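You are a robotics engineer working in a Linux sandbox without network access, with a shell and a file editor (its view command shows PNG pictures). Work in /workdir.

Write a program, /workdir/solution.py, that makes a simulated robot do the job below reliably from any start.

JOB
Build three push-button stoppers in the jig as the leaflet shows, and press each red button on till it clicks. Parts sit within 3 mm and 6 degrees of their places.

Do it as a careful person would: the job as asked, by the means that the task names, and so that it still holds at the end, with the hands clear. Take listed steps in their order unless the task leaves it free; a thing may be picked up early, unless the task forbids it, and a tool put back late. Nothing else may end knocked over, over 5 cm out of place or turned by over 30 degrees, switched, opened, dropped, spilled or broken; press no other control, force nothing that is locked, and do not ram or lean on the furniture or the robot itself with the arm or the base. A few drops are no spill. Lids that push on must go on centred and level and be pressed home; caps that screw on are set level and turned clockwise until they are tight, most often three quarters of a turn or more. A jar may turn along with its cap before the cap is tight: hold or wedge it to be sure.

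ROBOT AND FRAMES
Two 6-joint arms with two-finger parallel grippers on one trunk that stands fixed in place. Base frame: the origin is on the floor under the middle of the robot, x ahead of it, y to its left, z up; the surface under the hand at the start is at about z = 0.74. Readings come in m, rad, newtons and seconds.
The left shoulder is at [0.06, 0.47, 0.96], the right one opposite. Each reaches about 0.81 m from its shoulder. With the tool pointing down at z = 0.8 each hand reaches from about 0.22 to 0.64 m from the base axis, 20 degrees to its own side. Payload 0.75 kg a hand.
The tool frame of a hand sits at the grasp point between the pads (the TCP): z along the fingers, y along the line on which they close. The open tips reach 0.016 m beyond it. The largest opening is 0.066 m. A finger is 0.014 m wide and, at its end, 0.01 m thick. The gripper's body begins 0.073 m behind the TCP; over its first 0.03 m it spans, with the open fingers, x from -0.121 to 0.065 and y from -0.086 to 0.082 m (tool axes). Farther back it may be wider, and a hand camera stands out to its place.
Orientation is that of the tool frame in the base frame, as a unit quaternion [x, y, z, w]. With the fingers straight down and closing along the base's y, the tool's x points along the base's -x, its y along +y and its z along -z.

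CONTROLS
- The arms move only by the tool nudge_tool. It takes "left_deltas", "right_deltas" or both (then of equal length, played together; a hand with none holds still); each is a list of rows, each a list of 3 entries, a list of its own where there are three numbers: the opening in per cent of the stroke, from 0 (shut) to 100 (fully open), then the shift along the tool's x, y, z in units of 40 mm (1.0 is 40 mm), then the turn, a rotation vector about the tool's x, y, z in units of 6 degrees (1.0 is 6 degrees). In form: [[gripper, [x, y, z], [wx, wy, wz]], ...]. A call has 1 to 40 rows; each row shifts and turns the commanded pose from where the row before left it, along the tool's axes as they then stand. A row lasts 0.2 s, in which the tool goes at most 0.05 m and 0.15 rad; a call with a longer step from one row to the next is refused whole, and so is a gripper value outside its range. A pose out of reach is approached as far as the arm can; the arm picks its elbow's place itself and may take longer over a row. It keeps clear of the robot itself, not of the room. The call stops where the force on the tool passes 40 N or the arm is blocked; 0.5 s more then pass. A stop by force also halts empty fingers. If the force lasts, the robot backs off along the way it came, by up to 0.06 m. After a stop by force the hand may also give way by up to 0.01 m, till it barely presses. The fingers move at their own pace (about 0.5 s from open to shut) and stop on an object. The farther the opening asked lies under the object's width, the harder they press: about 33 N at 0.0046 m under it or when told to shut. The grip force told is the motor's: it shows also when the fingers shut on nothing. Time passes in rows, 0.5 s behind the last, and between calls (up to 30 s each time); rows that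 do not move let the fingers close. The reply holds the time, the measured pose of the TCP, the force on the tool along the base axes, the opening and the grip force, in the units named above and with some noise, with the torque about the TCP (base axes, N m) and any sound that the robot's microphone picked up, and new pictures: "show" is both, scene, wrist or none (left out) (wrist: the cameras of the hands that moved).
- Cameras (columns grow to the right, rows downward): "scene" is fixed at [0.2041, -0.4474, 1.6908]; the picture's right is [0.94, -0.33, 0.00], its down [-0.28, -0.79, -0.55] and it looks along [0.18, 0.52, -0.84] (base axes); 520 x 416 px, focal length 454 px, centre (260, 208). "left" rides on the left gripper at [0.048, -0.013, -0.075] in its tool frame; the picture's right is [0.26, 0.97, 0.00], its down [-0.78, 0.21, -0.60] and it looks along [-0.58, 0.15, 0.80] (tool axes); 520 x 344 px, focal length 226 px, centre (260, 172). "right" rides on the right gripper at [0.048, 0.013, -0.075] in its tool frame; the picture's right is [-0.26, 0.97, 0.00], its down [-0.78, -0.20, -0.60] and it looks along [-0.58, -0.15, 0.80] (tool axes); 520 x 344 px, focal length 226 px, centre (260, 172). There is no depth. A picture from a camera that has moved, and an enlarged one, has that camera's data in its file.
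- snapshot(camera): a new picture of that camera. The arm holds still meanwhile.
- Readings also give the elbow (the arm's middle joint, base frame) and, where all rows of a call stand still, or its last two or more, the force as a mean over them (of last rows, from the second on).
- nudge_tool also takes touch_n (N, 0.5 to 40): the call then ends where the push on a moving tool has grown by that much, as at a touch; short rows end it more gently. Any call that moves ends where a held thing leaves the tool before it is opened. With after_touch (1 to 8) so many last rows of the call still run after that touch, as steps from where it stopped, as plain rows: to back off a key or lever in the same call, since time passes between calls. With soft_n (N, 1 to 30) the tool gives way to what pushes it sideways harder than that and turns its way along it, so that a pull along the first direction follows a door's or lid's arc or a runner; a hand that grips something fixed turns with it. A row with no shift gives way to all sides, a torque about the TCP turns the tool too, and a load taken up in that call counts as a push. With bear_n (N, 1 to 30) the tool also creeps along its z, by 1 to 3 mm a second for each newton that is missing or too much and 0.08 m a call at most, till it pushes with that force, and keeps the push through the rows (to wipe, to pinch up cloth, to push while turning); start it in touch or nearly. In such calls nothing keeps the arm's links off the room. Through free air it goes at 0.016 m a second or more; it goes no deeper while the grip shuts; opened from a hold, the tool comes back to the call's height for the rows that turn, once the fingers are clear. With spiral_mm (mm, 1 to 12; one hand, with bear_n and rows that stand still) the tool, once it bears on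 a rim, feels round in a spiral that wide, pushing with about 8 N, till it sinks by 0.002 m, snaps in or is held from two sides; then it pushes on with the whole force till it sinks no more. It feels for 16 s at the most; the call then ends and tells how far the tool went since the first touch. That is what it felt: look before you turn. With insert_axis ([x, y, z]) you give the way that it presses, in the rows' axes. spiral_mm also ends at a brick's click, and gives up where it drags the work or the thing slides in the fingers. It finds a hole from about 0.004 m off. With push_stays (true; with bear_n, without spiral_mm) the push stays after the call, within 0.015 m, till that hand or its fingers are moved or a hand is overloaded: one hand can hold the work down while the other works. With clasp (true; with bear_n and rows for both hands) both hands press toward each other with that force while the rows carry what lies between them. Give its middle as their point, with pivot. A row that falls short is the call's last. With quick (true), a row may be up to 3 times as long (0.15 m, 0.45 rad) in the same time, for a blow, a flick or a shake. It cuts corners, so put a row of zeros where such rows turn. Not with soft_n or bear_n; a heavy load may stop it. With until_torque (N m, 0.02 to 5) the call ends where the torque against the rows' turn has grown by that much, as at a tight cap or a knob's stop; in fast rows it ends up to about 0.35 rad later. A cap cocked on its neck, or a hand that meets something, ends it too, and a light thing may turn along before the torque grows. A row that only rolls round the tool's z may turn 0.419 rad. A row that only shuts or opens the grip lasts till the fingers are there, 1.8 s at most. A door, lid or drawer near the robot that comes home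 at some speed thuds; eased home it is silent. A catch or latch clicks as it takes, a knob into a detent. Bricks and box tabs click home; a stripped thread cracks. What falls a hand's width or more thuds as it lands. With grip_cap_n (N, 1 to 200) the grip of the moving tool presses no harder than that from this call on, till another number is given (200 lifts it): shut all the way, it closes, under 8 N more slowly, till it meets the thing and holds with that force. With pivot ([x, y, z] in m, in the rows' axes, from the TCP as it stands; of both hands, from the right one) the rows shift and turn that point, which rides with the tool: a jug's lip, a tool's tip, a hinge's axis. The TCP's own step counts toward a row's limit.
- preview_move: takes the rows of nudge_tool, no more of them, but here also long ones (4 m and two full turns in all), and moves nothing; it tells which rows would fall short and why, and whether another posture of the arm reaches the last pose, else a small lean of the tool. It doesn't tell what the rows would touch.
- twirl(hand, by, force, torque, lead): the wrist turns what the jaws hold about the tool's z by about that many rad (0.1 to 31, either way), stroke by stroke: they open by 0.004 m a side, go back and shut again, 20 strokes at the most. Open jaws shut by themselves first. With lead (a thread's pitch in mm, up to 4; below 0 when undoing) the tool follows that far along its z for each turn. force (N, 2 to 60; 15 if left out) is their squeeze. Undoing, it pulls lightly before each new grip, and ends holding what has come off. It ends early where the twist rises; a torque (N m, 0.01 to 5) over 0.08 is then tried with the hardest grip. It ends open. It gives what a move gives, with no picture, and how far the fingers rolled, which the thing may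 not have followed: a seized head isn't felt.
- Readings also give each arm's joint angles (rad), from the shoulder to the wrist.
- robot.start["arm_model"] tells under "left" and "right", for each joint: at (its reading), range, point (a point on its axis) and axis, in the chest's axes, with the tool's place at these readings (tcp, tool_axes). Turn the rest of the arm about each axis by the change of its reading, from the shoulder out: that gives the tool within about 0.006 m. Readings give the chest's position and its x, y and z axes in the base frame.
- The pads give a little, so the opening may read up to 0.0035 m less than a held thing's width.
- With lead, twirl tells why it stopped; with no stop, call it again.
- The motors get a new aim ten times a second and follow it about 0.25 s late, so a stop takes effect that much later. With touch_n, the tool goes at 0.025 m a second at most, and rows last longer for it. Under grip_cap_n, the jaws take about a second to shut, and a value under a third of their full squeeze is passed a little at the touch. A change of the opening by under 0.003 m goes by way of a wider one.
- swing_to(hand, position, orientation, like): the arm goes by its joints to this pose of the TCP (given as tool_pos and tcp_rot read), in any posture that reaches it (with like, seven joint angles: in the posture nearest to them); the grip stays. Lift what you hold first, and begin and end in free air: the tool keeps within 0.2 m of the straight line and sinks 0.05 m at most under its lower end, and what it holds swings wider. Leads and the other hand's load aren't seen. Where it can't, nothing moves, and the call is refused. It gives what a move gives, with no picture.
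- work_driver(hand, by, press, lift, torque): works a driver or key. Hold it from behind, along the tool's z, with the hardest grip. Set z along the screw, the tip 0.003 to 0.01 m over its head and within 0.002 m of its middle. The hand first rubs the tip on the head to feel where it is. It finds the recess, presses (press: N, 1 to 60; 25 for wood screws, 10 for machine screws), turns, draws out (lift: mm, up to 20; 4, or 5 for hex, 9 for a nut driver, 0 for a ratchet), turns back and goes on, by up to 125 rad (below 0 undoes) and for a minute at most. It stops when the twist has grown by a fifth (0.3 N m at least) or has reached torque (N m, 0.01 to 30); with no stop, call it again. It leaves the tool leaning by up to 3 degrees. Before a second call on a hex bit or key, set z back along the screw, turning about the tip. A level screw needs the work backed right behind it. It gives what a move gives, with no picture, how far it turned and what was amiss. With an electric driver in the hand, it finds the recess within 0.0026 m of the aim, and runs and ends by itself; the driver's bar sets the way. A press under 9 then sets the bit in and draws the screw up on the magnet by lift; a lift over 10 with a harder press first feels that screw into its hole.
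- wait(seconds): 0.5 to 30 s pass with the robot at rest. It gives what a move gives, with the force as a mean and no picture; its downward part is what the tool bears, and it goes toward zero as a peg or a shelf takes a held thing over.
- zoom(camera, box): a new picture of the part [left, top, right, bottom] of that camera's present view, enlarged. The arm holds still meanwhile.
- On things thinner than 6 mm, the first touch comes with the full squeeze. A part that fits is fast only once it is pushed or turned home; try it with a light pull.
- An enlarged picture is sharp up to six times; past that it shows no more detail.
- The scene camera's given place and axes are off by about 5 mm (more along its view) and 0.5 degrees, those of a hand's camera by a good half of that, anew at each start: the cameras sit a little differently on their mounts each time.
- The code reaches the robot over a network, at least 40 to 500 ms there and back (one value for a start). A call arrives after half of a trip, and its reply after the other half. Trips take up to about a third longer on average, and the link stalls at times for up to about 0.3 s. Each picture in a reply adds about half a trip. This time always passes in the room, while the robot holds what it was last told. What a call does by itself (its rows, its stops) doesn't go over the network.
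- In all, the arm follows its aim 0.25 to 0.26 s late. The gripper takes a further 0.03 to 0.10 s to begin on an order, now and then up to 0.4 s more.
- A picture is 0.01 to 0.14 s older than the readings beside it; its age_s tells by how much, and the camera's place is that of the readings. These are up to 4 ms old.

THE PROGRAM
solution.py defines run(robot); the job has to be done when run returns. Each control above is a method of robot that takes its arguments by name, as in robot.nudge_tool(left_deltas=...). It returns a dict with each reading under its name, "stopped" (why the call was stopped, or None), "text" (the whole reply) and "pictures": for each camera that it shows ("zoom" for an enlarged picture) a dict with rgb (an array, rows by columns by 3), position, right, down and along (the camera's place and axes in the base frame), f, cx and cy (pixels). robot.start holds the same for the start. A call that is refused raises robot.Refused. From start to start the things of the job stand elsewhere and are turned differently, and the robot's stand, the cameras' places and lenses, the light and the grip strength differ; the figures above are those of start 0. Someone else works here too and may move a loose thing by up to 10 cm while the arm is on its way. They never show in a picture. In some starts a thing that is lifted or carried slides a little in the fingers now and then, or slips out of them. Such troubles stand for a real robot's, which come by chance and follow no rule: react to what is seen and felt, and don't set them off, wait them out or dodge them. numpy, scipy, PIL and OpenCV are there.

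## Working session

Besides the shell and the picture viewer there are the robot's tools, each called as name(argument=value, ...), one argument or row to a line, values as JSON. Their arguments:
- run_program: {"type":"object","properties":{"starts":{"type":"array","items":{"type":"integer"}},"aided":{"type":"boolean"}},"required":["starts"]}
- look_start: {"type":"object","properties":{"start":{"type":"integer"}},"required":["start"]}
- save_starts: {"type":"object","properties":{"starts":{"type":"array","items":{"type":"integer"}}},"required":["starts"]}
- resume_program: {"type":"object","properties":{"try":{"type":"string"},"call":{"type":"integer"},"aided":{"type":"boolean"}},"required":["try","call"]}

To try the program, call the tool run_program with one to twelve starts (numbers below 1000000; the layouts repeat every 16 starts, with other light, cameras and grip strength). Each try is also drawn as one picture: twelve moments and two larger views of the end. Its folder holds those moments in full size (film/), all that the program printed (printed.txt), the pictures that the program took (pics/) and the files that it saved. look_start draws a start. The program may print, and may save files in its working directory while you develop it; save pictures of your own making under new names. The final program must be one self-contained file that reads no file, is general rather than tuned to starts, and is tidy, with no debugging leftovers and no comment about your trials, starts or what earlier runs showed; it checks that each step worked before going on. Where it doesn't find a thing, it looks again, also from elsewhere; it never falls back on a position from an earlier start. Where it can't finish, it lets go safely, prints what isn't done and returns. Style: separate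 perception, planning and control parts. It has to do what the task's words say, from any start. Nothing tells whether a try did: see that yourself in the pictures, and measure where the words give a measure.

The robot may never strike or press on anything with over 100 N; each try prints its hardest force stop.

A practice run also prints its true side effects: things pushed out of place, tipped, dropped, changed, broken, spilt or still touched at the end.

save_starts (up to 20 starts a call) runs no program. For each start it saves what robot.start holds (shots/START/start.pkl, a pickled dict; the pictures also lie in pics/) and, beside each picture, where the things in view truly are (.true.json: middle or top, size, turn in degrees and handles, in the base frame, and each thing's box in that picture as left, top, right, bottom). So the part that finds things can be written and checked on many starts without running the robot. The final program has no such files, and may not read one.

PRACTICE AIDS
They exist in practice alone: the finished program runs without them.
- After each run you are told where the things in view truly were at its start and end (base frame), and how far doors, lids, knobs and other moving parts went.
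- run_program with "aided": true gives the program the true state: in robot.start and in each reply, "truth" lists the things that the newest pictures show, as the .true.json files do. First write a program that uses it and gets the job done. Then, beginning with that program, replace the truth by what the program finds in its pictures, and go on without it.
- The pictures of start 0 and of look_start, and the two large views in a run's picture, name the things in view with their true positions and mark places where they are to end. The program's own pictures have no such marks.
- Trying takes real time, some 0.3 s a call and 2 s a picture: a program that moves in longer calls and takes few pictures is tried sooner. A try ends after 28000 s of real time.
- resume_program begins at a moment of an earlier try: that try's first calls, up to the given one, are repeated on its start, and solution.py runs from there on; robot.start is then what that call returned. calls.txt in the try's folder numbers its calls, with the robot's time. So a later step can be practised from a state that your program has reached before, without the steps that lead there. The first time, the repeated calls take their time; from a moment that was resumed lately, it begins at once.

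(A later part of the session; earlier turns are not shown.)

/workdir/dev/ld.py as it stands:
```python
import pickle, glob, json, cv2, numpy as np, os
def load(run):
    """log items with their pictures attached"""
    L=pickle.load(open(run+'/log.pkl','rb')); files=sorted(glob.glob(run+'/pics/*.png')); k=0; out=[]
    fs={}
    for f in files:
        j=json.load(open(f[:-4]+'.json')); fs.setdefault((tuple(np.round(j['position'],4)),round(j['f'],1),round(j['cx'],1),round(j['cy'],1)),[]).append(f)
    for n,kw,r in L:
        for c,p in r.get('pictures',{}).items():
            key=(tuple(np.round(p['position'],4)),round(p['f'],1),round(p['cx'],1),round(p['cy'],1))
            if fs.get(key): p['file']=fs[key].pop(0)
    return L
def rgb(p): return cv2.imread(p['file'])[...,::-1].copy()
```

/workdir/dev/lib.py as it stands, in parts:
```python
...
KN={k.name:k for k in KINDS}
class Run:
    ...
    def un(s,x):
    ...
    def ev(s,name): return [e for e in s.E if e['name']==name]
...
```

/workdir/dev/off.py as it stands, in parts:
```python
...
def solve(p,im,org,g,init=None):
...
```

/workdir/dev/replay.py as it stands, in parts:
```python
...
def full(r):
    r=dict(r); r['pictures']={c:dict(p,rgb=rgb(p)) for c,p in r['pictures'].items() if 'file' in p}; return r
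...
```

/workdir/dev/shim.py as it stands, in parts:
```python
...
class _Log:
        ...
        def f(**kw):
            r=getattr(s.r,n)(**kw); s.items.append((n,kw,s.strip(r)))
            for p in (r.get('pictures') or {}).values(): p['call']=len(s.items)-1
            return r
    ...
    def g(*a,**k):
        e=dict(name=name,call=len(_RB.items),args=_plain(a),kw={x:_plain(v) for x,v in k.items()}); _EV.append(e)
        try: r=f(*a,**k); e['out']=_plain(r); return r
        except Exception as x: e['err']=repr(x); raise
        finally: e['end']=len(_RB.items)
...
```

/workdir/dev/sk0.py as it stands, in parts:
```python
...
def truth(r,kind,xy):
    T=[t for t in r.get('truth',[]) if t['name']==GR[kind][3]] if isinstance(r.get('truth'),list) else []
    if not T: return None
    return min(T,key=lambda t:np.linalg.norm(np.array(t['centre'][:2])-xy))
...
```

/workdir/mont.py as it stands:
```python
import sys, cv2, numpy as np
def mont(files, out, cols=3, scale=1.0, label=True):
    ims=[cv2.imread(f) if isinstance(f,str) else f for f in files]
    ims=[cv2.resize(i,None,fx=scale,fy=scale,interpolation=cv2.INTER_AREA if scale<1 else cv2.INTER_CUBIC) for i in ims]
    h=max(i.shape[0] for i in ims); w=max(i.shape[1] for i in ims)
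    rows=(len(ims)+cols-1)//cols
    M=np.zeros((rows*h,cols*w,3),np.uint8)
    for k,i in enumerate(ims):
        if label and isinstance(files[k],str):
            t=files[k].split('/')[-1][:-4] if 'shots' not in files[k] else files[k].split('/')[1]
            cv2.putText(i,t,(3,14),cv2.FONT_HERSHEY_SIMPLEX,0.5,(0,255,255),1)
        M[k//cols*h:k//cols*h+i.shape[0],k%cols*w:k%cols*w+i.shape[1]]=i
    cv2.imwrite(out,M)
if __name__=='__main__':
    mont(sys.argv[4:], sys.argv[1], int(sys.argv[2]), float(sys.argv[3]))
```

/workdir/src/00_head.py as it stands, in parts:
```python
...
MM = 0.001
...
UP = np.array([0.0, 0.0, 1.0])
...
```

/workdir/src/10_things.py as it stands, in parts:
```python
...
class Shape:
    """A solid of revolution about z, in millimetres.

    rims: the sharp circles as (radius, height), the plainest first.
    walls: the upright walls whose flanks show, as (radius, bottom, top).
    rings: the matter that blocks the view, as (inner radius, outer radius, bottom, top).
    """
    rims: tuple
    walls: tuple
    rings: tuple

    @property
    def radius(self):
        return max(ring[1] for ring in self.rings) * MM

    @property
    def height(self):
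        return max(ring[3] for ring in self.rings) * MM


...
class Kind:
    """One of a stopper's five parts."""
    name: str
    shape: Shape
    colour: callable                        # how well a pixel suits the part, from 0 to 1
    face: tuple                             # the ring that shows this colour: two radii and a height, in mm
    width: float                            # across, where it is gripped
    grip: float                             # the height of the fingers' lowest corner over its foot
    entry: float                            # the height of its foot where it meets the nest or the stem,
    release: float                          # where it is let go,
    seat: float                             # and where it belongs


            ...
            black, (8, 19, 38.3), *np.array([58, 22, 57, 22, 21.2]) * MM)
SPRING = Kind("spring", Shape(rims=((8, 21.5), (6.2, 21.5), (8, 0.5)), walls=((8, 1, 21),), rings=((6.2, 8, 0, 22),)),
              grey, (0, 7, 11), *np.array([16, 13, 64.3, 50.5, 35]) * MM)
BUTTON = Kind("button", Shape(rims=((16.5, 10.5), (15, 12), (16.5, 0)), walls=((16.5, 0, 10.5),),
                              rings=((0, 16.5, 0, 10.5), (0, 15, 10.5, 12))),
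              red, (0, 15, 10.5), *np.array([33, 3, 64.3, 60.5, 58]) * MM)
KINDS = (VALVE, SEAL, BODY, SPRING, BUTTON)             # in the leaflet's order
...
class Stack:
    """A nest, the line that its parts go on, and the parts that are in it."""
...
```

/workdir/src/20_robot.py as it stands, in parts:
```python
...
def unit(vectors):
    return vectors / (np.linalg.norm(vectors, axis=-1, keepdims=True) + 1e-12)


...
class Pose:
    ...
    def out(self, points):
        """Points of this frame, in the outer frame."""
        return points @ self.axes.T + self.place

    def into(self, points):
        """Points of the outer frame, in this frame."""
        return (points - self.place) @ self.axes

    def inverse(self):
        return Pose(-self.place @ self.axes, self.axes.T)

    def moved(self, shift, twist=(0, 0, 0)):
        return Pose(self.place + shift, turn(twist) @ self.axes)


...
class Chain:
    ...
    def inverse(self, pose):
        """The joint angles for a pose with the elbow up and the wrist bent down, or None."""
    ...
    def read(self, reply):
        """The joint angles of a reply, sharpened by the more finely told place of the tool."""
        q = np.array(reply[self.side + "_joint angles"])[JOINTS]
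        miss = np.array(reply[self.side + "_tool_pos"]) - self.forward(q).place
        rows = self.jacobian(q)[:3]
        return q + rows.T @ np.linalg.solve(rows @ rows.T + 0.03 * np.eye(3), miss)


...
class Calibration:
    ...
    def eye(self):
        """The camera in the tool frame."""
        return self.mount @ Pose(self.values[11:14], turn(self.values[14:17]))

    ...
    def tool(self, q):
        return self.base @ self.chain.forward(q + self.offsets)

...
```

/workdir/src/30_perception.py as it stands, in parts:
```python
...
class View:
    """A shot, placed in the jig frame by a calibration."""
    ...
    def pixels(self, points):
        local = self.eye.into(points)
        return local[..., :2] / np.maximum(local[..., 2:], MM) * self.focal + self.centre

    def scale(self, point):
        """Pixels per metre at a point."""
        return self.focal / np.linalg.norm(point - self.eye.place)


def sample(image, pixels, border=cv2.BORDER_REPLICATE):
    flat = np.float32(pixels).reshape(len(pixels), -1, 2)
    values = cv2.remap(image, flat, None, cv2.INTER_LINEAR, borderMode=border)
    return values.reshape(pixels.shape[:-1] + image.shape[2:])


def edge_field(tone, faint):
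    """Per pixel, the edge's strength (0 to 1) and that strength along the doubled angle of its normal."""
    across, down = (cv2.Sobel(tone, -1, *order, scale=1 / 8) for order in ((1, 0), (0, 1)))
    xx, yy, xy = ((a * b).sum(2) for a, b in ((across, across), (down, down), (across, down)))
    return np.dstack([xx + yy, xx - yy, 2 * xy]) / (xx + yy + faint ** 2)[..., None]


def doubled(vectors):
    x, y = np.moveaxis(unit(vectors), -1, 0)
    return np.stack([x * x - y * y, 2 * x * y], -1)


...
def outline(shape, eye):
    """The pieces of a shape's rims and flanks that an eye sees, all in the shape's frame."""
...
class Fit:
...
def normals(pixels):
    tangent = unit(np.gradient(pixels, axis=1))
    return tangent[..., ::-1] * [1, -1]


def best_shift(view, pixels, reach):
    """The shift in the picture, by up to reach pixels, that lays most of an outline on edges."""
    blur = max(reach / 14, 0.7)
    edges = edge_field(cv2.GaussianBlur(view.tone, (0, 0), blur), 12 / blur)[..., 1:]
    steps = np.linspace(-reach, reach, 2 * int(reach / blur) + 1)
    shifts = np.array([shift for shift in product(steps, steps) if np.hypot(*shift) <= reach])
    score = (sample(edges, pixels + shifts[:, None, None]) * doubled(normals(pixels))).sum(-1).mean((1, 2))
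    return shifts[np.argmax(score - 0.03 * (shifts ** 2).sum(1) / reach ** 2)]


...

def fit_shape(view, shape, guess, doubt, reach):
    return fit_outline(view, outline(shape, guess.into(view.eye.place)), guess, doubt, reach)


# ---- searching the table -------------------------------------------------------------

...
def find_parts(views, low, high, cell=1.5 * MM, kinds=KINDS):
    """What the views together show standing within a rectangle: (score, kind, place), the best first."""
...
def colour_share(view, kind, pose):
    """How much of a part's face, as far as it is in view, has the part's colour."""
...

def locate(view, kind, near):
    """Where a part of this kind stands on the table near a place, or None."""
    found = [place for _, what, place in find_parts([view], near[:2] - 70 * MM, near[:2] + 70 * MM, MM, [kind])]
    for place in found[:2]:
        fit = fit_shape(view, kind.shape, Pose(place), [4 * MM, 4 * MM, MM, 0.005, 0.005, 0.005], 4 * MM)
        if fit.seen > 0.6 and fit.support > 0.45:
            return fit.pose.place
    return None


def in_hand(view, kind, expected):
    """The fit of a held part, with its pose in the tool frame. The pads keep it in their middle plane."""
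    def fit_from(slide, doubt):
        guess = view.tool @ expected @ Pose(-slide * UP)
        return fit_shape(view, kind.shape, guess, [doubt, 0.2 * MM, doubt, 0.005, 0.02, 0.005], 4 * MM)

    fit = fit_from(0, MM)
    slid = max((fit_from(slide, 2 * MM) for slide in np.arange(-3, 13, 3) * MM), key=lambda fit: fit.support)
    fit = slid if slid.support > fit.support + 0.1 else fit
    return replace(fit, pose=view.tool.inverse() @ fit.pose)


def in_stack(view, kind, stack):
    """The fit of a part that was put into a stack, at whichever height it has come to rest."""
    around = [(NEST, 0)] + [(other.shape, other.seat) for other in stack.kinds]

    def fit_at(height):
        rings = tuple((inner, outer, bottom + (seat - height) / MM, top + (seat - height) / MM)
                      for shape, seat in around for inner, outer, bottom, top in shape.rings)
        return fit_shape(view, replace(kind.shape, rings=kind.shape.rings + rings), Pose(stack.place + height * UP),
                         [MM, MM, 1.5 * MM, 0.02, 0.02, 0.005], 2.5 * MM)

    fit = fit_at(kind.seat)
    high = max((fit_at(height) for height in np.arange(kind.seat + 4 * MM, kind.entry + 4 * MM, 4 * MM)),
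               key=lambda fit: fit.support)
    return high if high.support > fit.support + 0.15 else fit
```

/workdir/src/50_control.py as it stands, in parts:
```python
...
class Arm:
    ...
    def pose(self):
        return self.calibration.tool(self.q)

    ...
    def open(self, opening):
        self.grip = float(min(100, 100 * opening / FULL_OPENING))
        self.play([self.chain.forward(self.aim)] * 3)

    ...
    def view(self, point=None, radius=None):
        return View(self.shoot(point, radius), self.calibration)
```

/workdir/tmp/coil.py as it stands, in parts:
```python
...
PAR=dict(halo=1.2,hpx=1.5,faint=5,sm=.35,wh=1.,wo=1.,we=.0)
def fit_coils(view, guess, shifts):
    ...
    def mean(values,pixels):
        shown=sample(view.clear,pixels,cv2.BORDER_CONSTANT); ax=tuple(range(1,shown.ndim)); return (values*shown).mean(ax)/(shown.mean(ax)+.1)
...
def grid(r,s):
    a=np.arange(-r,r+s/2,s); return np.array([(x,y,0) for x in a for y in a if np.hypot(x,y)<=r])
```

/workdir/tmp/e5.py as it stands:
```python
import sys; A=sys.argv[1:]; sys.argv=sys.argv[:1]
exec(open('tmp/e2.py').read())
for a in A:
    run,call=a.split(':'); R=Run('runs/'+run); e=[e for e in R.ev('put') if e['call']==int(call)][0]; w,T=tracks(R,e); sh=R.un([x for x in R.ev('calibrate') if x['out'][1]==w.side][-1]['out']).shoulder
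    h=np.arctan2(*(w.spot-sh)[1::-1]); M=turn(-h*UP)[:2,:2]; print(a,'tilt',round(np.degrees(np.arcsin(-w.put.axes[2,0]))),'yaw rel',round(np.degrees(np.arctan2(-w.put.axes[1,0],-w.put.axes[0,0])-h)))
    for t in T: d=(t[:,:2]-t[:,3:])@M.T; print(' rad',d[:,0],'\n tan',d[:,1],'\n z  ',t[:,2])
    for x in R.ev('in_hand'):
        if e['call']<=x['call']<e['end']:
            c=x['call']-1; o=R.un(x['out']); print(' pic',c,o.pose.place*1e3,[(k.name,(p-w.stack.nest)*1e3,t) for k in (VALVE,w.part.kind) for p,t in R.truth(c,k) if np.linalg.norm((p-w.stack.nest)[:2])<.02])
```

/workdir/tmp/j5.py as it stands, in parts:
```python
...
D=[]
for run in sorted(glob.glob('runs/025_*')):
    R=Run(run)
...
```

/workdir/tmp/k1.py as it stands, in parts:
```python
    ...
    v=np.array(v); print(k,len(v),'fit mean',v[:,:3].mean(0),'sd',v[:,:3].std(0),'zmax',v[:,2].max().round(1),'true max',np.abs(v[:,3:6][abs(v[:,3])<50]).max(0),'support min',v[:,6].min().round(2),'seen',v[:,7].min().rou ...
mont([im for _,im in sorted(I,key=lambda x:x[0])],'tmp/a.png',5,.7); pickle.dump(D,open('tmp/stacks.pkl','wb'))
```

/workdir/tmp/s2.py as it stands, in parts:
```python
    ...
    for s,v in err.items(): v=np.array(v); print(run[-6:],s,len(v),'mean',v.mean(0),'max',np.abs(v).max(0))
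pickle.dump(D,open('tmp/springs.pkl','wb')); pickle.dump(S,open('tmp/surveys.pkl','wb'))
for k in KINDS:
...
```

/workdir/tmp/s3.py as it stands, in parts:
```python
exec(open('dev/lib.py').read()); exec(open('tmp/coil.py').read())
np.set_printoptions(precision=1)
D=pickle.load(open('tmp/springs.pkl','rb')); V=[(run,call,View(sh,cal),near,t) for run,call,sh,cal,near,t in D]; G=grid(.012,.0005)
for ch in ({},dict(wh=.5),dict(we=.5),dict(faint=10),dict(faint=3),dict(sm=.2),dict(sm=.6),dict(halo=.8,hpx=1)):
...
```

```bash
cd /workdir && cat > tmp/s4.py <<'E'
exec(open('dev/lib.py').read()); exec(open('tmp/coil.py').read()); PAR.update(we=.5,faint=7)
np.set_printoptions(precision=2)
def crop(v,pose,t):
    c=v.pixels(pose.out(11*MM*UP)); h=.019*v.scale(pose.place); S=230; M=np.array([[S/2/h,0,S/2-c[0]*S/2/h],[0,S/2/h,S/2-c[1]*S/2/h]]); im=cv2.warpAffine(np.uint8(v.rgb)[...,::-1],M,(S,S),flags=cv2.INTER_CUBIC)
    sh=Shape(((7.7,22),(7.7,0)),((7.7,0,22),),((0,7.7,0,22),))
    for u in v.pixels(pose.out(outline(sh,pose.into(v.eye.place))[:,::2].reshape(-1,3))): cv2.circle(im,tuple(np.int32(M@np.r_[u,1])),1,(0,255,0),-1)
    cv2.putText(im,t,(3,S-5),0,.45,(0,255,255),1); return im
I=[]; G=grid(.012,.0005); o=[]
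for run,call,sh,cal,near,t in pickle.load(open('tmp/springs.pkl','rb')):
    v=View(sh,cal); s=fit_coils(v,Pose(near),G); p=near+G[s.argmax()]
    if np.linalg.norm(t-near)<.012: o.append((np.linalg.norm((p-t)[:2]),crop(v,Pose(p),f'{run[-1]} {call} {(p-t)[:2]*1e3}')))
I+=[im for _,im in sorted(o,key=lambda x:-x[0])[:8]]
H=[]
for run in sorted(glob.glob('runs/025_*')):
    R=Run(run)
    for e in R.ev('in_hand'):
        if e['args'][1][1]=='spring':
            v,k,x=R.un(e['args']); g=v.tool@x; Gh=np.array([(a,b,0) for a in np.arange(-6,6.1,.25) for b in np.arange(-1,1.1,.25)])*MM@g.axes.T; s=fit_coils(v,g,Gh); p=g.moved(Gh[s.argmax()])
            t=min([q for q,_ in R.truth(e['call']-1,SPRING)]+[np.ones(3)],key=lambda q:np.linalg.norm(q-p.place)); d=g.axes.T@(p.place-t)*1e3; H.append([*d,s.max()])
            if len(H)%3==0 and len(I)<24: I.append(crop(v,p,f'{d} {s.max():.2f}'))
H=np.array(H); H=H[abs(H[:,:3]).max(1)<20]; print('hand',len(H),'mean',H.mean(0),'sd',H.std(0),'min score',np.sort(H[:,3])[:4],'x+0.6z sd',(H[:,0]-.55*H[:,2]).std(),(H[:,0]+.55*H[:,2]).std())
mont(I,'tmp/a.png',8,1)
P={}
for run,call,sh,cal,name,nest,place in pickle.load(open('tmp/stacks.pkl','rb')):
    if name in('body','spring'): v=View(sh,cal); P.setdefault(name,[]).append(fit_coils(v,Pose(place+SPRING.seat*UP),grid(.003,.0005)).max())
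print({k:np.percentile(v,[0,10,50,90,100]) for k,v in P.items()})
E
python3 tmp/s4.py
```

```text
hand 49 mean [ 0.91 -0.04 -1.02  0.54] sd [1.83 0.97 2.73 0.09] min score [0.27 0.37 0.39 0.39] x+0.6z sd 3.171011744901864 1.085152589965246
{'body': array([-0.06, -0.  ,  0.08,  0.14,  0.15]), 'spring': array([0.23, 0.3 , 0.36, 0.42, 0.48])}
```

View /workdir/tmp/a.png

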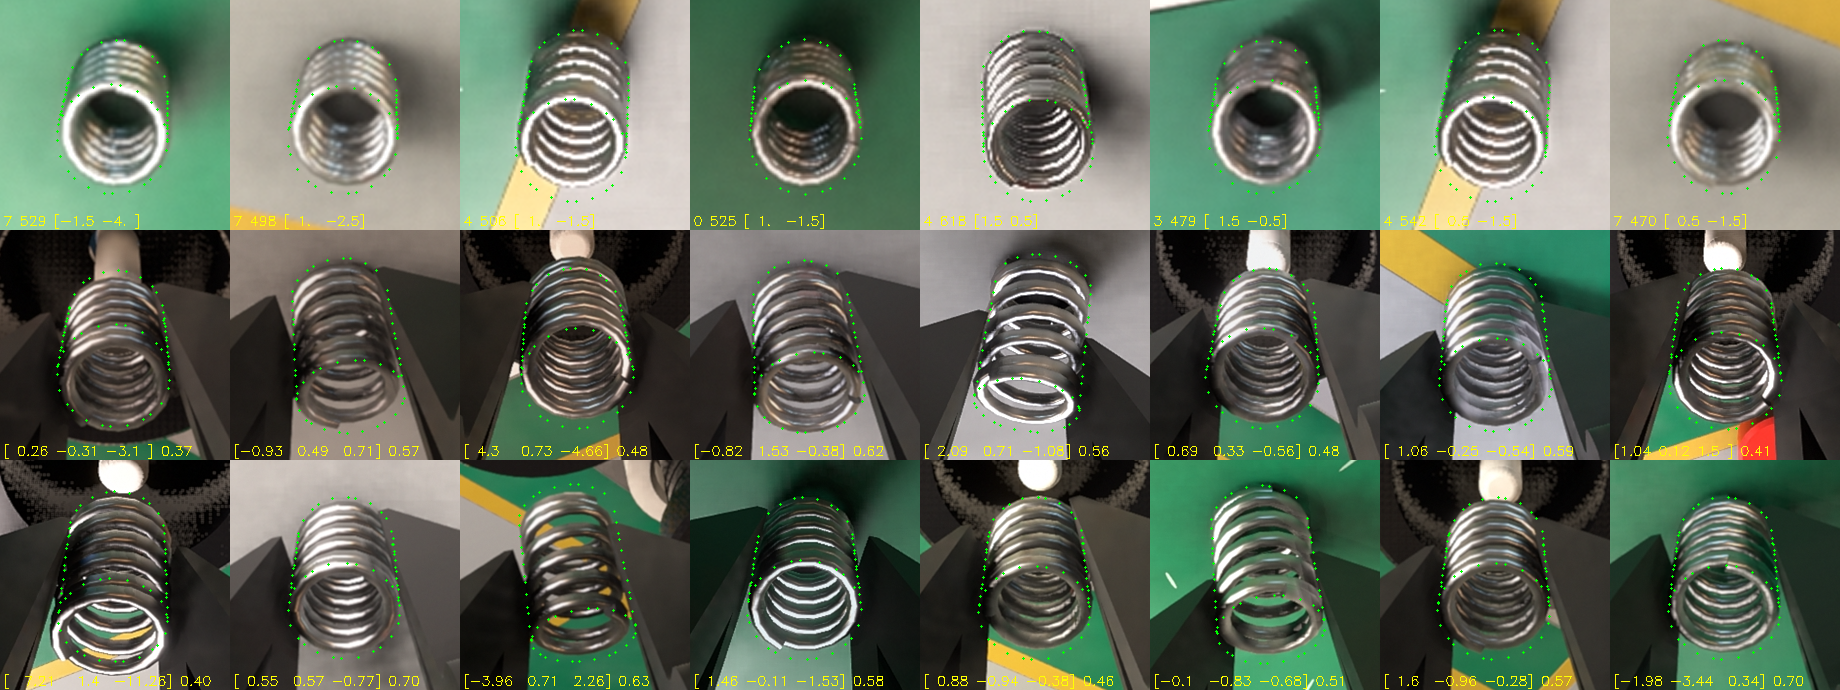

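```bash
cd /workdir && python3 - <<'E'
exec(open('dev/lib.py').read())
R=Run('runs/025_start0'); p=R.ev('put')[-1]; print(p['call'],p['end'])
I=[]
for c in range(621,669):
    if R.L[c][2]['pictures']:
        pic=list(R.L[c][2]['pictures'].values())[0]; I.append(cv2.resize(cv2.imread(pic['file']),(520,344))); print(c,[((p)*1e3).round().tolist()+[t] for p,t in R.truth(c,BUTTON) if p[2]>.02 and p[1]>.06])
    if R.L[c][2].get('heard'): print(c,R.L[c][2]['heard'])
mont(I,'tmp/a.png',4,.9)
E
python3 tmp/e5.py 025_start0:$(python3 -c "
exec(open('dev/lib.py').read())
print(Run('runs/025_start0').ev('put')[-1]['call'])")
```

```text
635 649
624 []
632 []
637 [[1.0, 84.0, 85.0, 1]]
647 [[3.0, 84.0, 63.0, 2]]
653 [[4.0, 85.0, 48.0, 35]]
666 snap
025_start0:635 tilt 28 yaw rel 30
 rad [2.4 0.9 0.3 0.3 1.  2.2 2.4 2.8] 
 tan [-0.5  0.6  1.2  1.3  1.2  0.9  0.9  1. ] 
 z   [72.6 70.  66.9 65.4 64.9 64.8 64.7 64.2]
 pic 637 [ 6.6  0.1 18.9] [('valve', array([-1.,  1., 14.]), 0), ('button', array([ 1., -1., 85.]), 1)]
 pic 647 [ 6.8  0.1 18.7] [('valve', array([ 1., -0., 14.]), 0), ('button', array([ 3., -1., 63.]), 2)]
```

View /workdir/tmp/a.png

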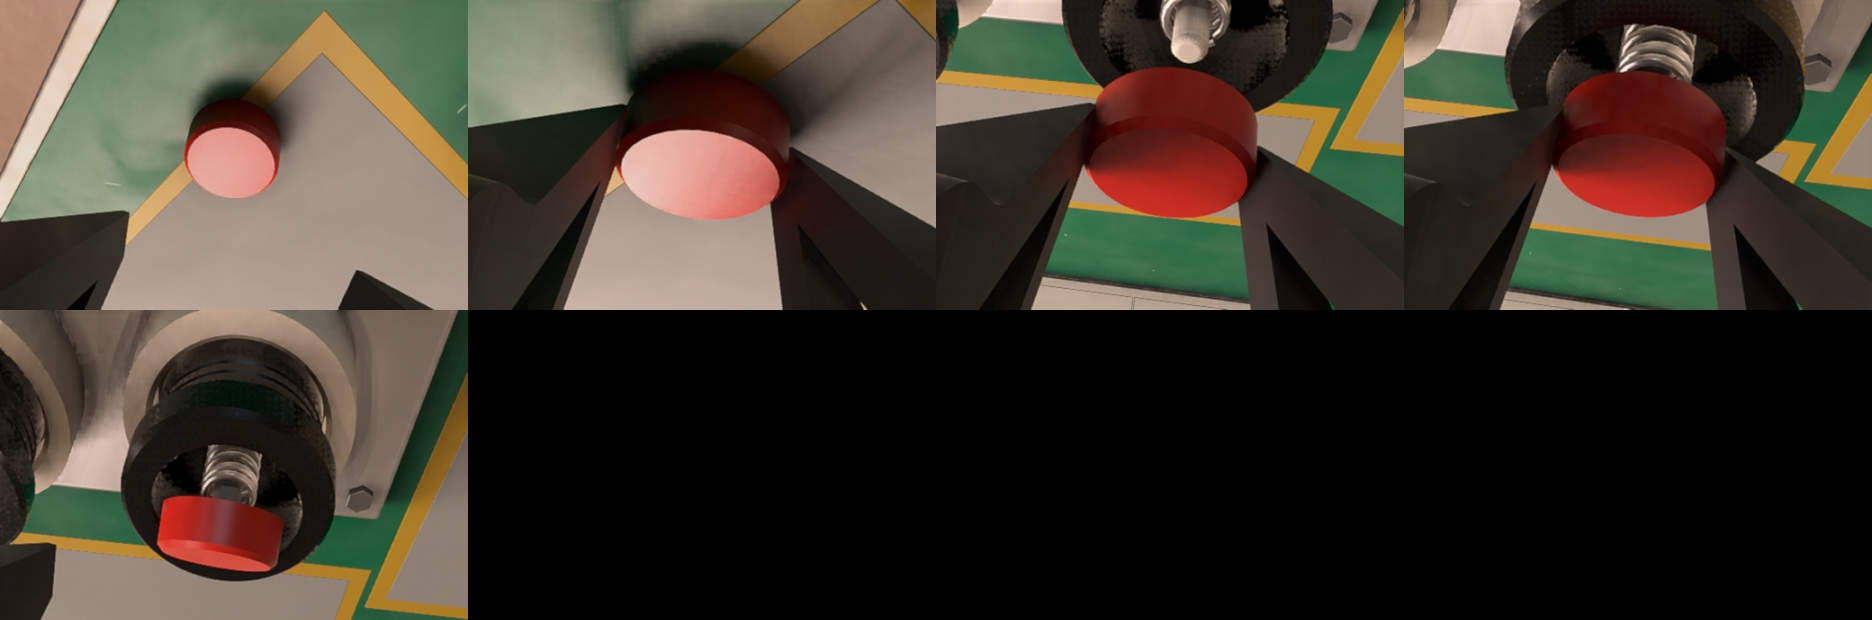

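```bash
cd /workdir && python3 - <<'E'
p='src/10_things.py'; s=open(p).read()
s=s.replace('''    rings: the matter that blocks the view, as (inner radius, outer radius, bottom, top).
    """
    rims: tuple
    walls: tuple
    rings: tuple
''','''    rings: the matter that blocks the view, as (inner radius, outer radius, bottom, top).
    coiled: it is wound of wire, so that its rims only tell which way its edges run.
    """
    rims: tuple
    walls: tuple
    rings: tuple
    coiled: bool = False
''')
a=s.index('SPRING = Kind('); b=s.index('BUTTON = Kind(')
s=s[:a]+'''SPRING = Kind("spring", Shape(rims=tuple(product((7.3, 6.5), np.linspace(0.8, 20.4, 9))), walls=((7.5, 1, 20),),
                              rings=((6.5, 7.3, 0, 21),), coiled=True),
              grey, (0, 7, 11), *np.array([16, 12, 64.3, 53.5, 35]) * MM)
'''+s[b:]
s=s.replace("*np.array([33, 3, 64.3, 60.5, 58])","*np.array([33, 4, 64.3, 53.5, 58])")
s=s.replace("release: float                          # where it is let go,","release: float                          # to which it is lowered,")
open(p,'w').write(s)

p='src/30_perception.py'; s=open(p).read()
a=s.index('def fit_shape('); b=s.index('# ---- searching the table')
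s=s[:a]+'''def fit_coils(view, arcs, guess, doubt, reach):
    """Moves a spring to where the picture has edges along its wires and calm around it."""
    middle = guess.out(arcs).mean((0, 1))
    wires, scale = view.pixels(guess.out(arcs))[:, ::2], view.scale(middle)
    hull = cv2.convexHull(np.float32(wires.reshape(-1, 2)))[:, 0]
    border = np.concatenate([np.linspace(a, b, 1 + int(np.linalg.norm(b - a) / (2 * MM * scale)), endpoint=False)
                             for a, b in zip(hull, np.roll(hull, -1, 0))])
    calm = border + normals(border[None])[0] * (1.3 * MM * scale + 1.5)
    edges = cv2.GaussianBlur(edge_field(view.tone, 7), (0, 0), 0.35 * MM * scale)
    shifts = disc(reach * scale, max(0.7, 0.3 * MM * scale))

    def around(pixels):
        pixels = pixels.reshape(-1, 2) + shifts[:, None]
        shown = sample(view.clear, pixels, cv2.BORDER_CONSTANT)
        return sample(edges, pixels) * (shown / (shown.mean(1, keepdims=True) + 0.1))[..., None]

    along = np.c_[np.full(wires.size // 2, 0.5), doubled(normals(wires)).reshape(-1, 2)]
    score = (around(wires) * along).sum(2).mean(1) - around(calm)[..., 0].mean(1)
    rows = (view.pixels(middle + 1e-5 * guess.axes.T) - view.pixels(middle)) / 1e-5 / (0.3 * MM * scale)
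    prior = np.diag(np.asarray(doubt[:3], float) ** -2)
    change = np.linalg.solve(rows @ rows.T + prior, rows @ shifts[score.argmax()] / (0.3 * MM * scale))
    seen = sample(view.clear, wires + shifts[score.argmax()], cv2.BORDER_CONSTANT).mean()
    return Fit(guess @ Pose(change), guess.axes @ rows @ rows.T @ guess.axes.T, 2 * score.max(), seen)


def fit_shape(view, shape, guess, doubt, reach):
    arcs = outline(shape, guess.into(view.eye.place))
    return (fit_coils if shape.coiled else fit_outline)(view, arcs, guess, doubt, reach)


'''+s[b:]
s=s.replace('''    steps = np.linspace(-reach, reach, 2 * int(reach / blur) + 1)
    shifts = np.array([shift for shift in product(steps, steps) if np.hypot(*shift) <= reach])
''','''    shifts = disc(reach, blur)
''')
s=s.replace('''def best_shift(''','''def disc(radius, spacing):
    steps = np.linspace(-radius, radius, 2 * int(radius / spacing) + 1)
    return np.array([point for point in product(steps, steps) if np.hypot(*point) <= radius])


def best_shift(''')
a=s.index('def locate('); b=s.index('def in_stack(')
s=s[:a]+'''def locate(view, kind, near):
    """Where a part of this kind stands on the table, within about a centimetre of a place, or None."""
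    reach = 12 * MM
    if kind is not SPRING:
        found = find_parts([view], near[:2] - 60 * MM, near[:2] + 60 * MM, MM, [kind])
        near, reach = next((place for _, _, place in found if np.linalg.norm(place - near) < reach), None), 4 * MM
        if near is None:
            return None
    fit = fit_shape(view, kind.shape, Pose(near), [reach, reach, MM, 0.005, 0.005, 0.005], reach)
    return fit.pose.place if fit.seen > 0.6 and fit.support > 0.45 else None


def in_hand(view, kind, expected, doubt):
    """The fit of a held part, with its pose in the tool frame. The pads keep it in their middle plane.

    doubt: how far it may be from the expected pose, across and along its own axis.
    """
    def fit_from(slide):
        return fit_shape(view, kind.shape, view.tool @ expected @ Pose(-slide * UP),
                         [doubt[0], 0.2 * MM, doubt[1], 0.005, 0.02, 0.005], 3.5 * MM)

    fit = fit_from(0)
    slid = max((fit_from(slide) for slide in np.array([-4, 4, 8, 12]) * MM), key=lambda fit: fit.support)
    fit = slid if slid.support > fit.support + 0.15 else fit
    return replace(fit, pose=view.tool.inverse() @ fit.pose)


'''+s[b:]
open(p,'w').write(s)
E
cat > tmp/s5.py <<'E'
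exec(open('dev/lib.py').read())
np.set_printoptions(precision=2)
E=[];F=[]
for run,call,sh,cal,near,t in pickle.load(open('tmp/springs.pkl','rb')):
    v=View(sh,cal); f=fit_shape(v,SPRING.shape,Pose(near),[.012,.012,.001,.005,.005,.005],.012); p=f.pose.place
    if np.linalg.norm(t-near)<.012: ray=unit((t-v.eye.place)*[1,1,0]); E.append([(p-t)@ray*1e3,np.cross(ray,p-t)[2]*1e3,p[2]*1e3,f.support,f.seen])
    else: F.append(f.support)
E=np.array(E); print('table',np.median(E,0),E.std(0),E.min(0),F)
P={}
for run,call,sh,cal,name,nest,place in pickle.load(open('tmp/stacks.pkl','rb')):
    v=View(sh,cal); i=KINDS.index(KN[name])
    for j in (i,i+1):
        if j<5: f=in_stack(v,KINDS[j],Stack(nest,place,list(KINDS[:j]))); P.setdefault((KINDS[j].name,j==i),[]).append([f.support,(f.pose.place[2]-KINDS[j].seat)*1e3,colour_share(v,KINDS[j],f.pose)])
for k,v in P.items(): v=np.array(v); print(k,'support',np.percentile(v[:,0],[0,50,100]),'dz',np.percentile(v[:,1],[0,50,100]),'colour',np.percentile(v[:,2],[0,50,100]))
T=[];Fa=[]
for run,call,V,Tr,Fo in pickle.load(open('tmp/surveys.pkl','rb')):
    V=[View(*x) for x in V]
    for sc,k,p in [f for f in Fo if f[1]=='spring' and f[0]>.2][:14]:
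        good=sorted([v for v in V if sample(v.clear,v.pixels(p+np.array([[0,0,0],[0,0,.022]]))[None],cv2.BORDER_CONSTANT).min()>.5],key=lambda v:-v.scale(p))[:3]
        S=[fit_shape(v,SPRING.shape,Pose(p),[.007,.007,.001,0,0,0],.007) for v in good]; s=[x.support for x in S] or [0]
        d=min([np.linalg.norm(p-t) for t in Tr['spring']]+[1])
        if d<.012: T.append([sc,np.mean(s),min(s),np.median(s),len(S)])
        elif d>.03: Fa.append([sc,np.mean(s),min(s),np.median(s),len(S),*p[:2]])
T=np.array(T);Fa=np.array(Fa); print(len(T),len(Fa)); print(T[np.argsort(T[:,1])[:6]]); print(Fa[np.argsort(-Fa[:,1])[:8]])
E
python3 tmp/s5.py
```

```text
table [ 0.66 -0.17  0.    1.08  1.  ] [1.03 0.83 0.01 0.2  0.  ] [-0.96 -3.99 -0.02  0.8   1.  ] [np.float64(0.15217029451420144), np.float64(-0.0008415943713085754)]
('valve', True) support [0.58 0.79 0.94] dz [-1.75 -0.16  1.58] colour [0.81 0.95 0.99]
('seal', False) support [0.35 0.46 0.6 ] dz [-2.1   0.61 11.87] colour [0. 0. 0.]
('seal', True) support [0.82 0.9  1.  ] dz [-0.07  0.52  1.16] colour [0.88 0.9  0.91]
('body', False) support [0.19 0.26 0.33] dz [-1.83  0.31  1.49] colour [0.02 0.15 0.35]
('body', True) support [0.65 0.81 0.87] dz [-0.66  0.28  0.95] colour [0.63 0.89 0.96]
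('spring', False) support [-0.03  0.23  0.4 ] dz [-1.41  0.09  0.88] colour [0.94 0.99 0.99]
('spring', True) support [0.98 1.23 1.41] dz [-1.46 -0.14 10.9 ] colour [0.99 0.99 0.99]
('button', False) support [0.23 0.42 0.52] dz [-3.39 -0.09  3.94] colour [0.01 0.1  0.22]
('button', True) support [0.51 0.91 0.98] dz [1.56 2.18 2.92] colour [0.93 0.99 0.99]
69 320
[[ 0.39  0.24  0.02  0.24  3.  ]
 [ 0.35  0.25  0.07  0.33  3.  ]
 [ 0.38  0.25  0.16  0.18  3.  ]
 [ 0.4   0.26  0.22  0.24  3.  ]
 [ 0.38  0.28  0.22  0.3   3.  ]
 [ 0.33  0.31 -0.13  0.23  3.  ]]
[[ 0.29  0.51  0.51  0.51  1.   -0.16 -0.32]
 [ 0.3   0.48  0.48  0.48  1.   -0.15 -0.24]
 [ 0.24  0.46  0.18  0.58  3.   -0.04 -0.14]
 [ 0.26  0.45  0.21  0.45  2.   -0.15  0.22]
 [ 0.27  0.44  0.44  0.44  1.   -0.16 -0.03]
 [ 0.27  0.41  0.29  0.41  2.   -0.15  0.23]
 [ 0.32  0.4   0.4   0.4   1.   -0.15  0.24]
 [ 0.24  0.4   0.4   0.4   1.   -0.16 -0.3 ]]
```

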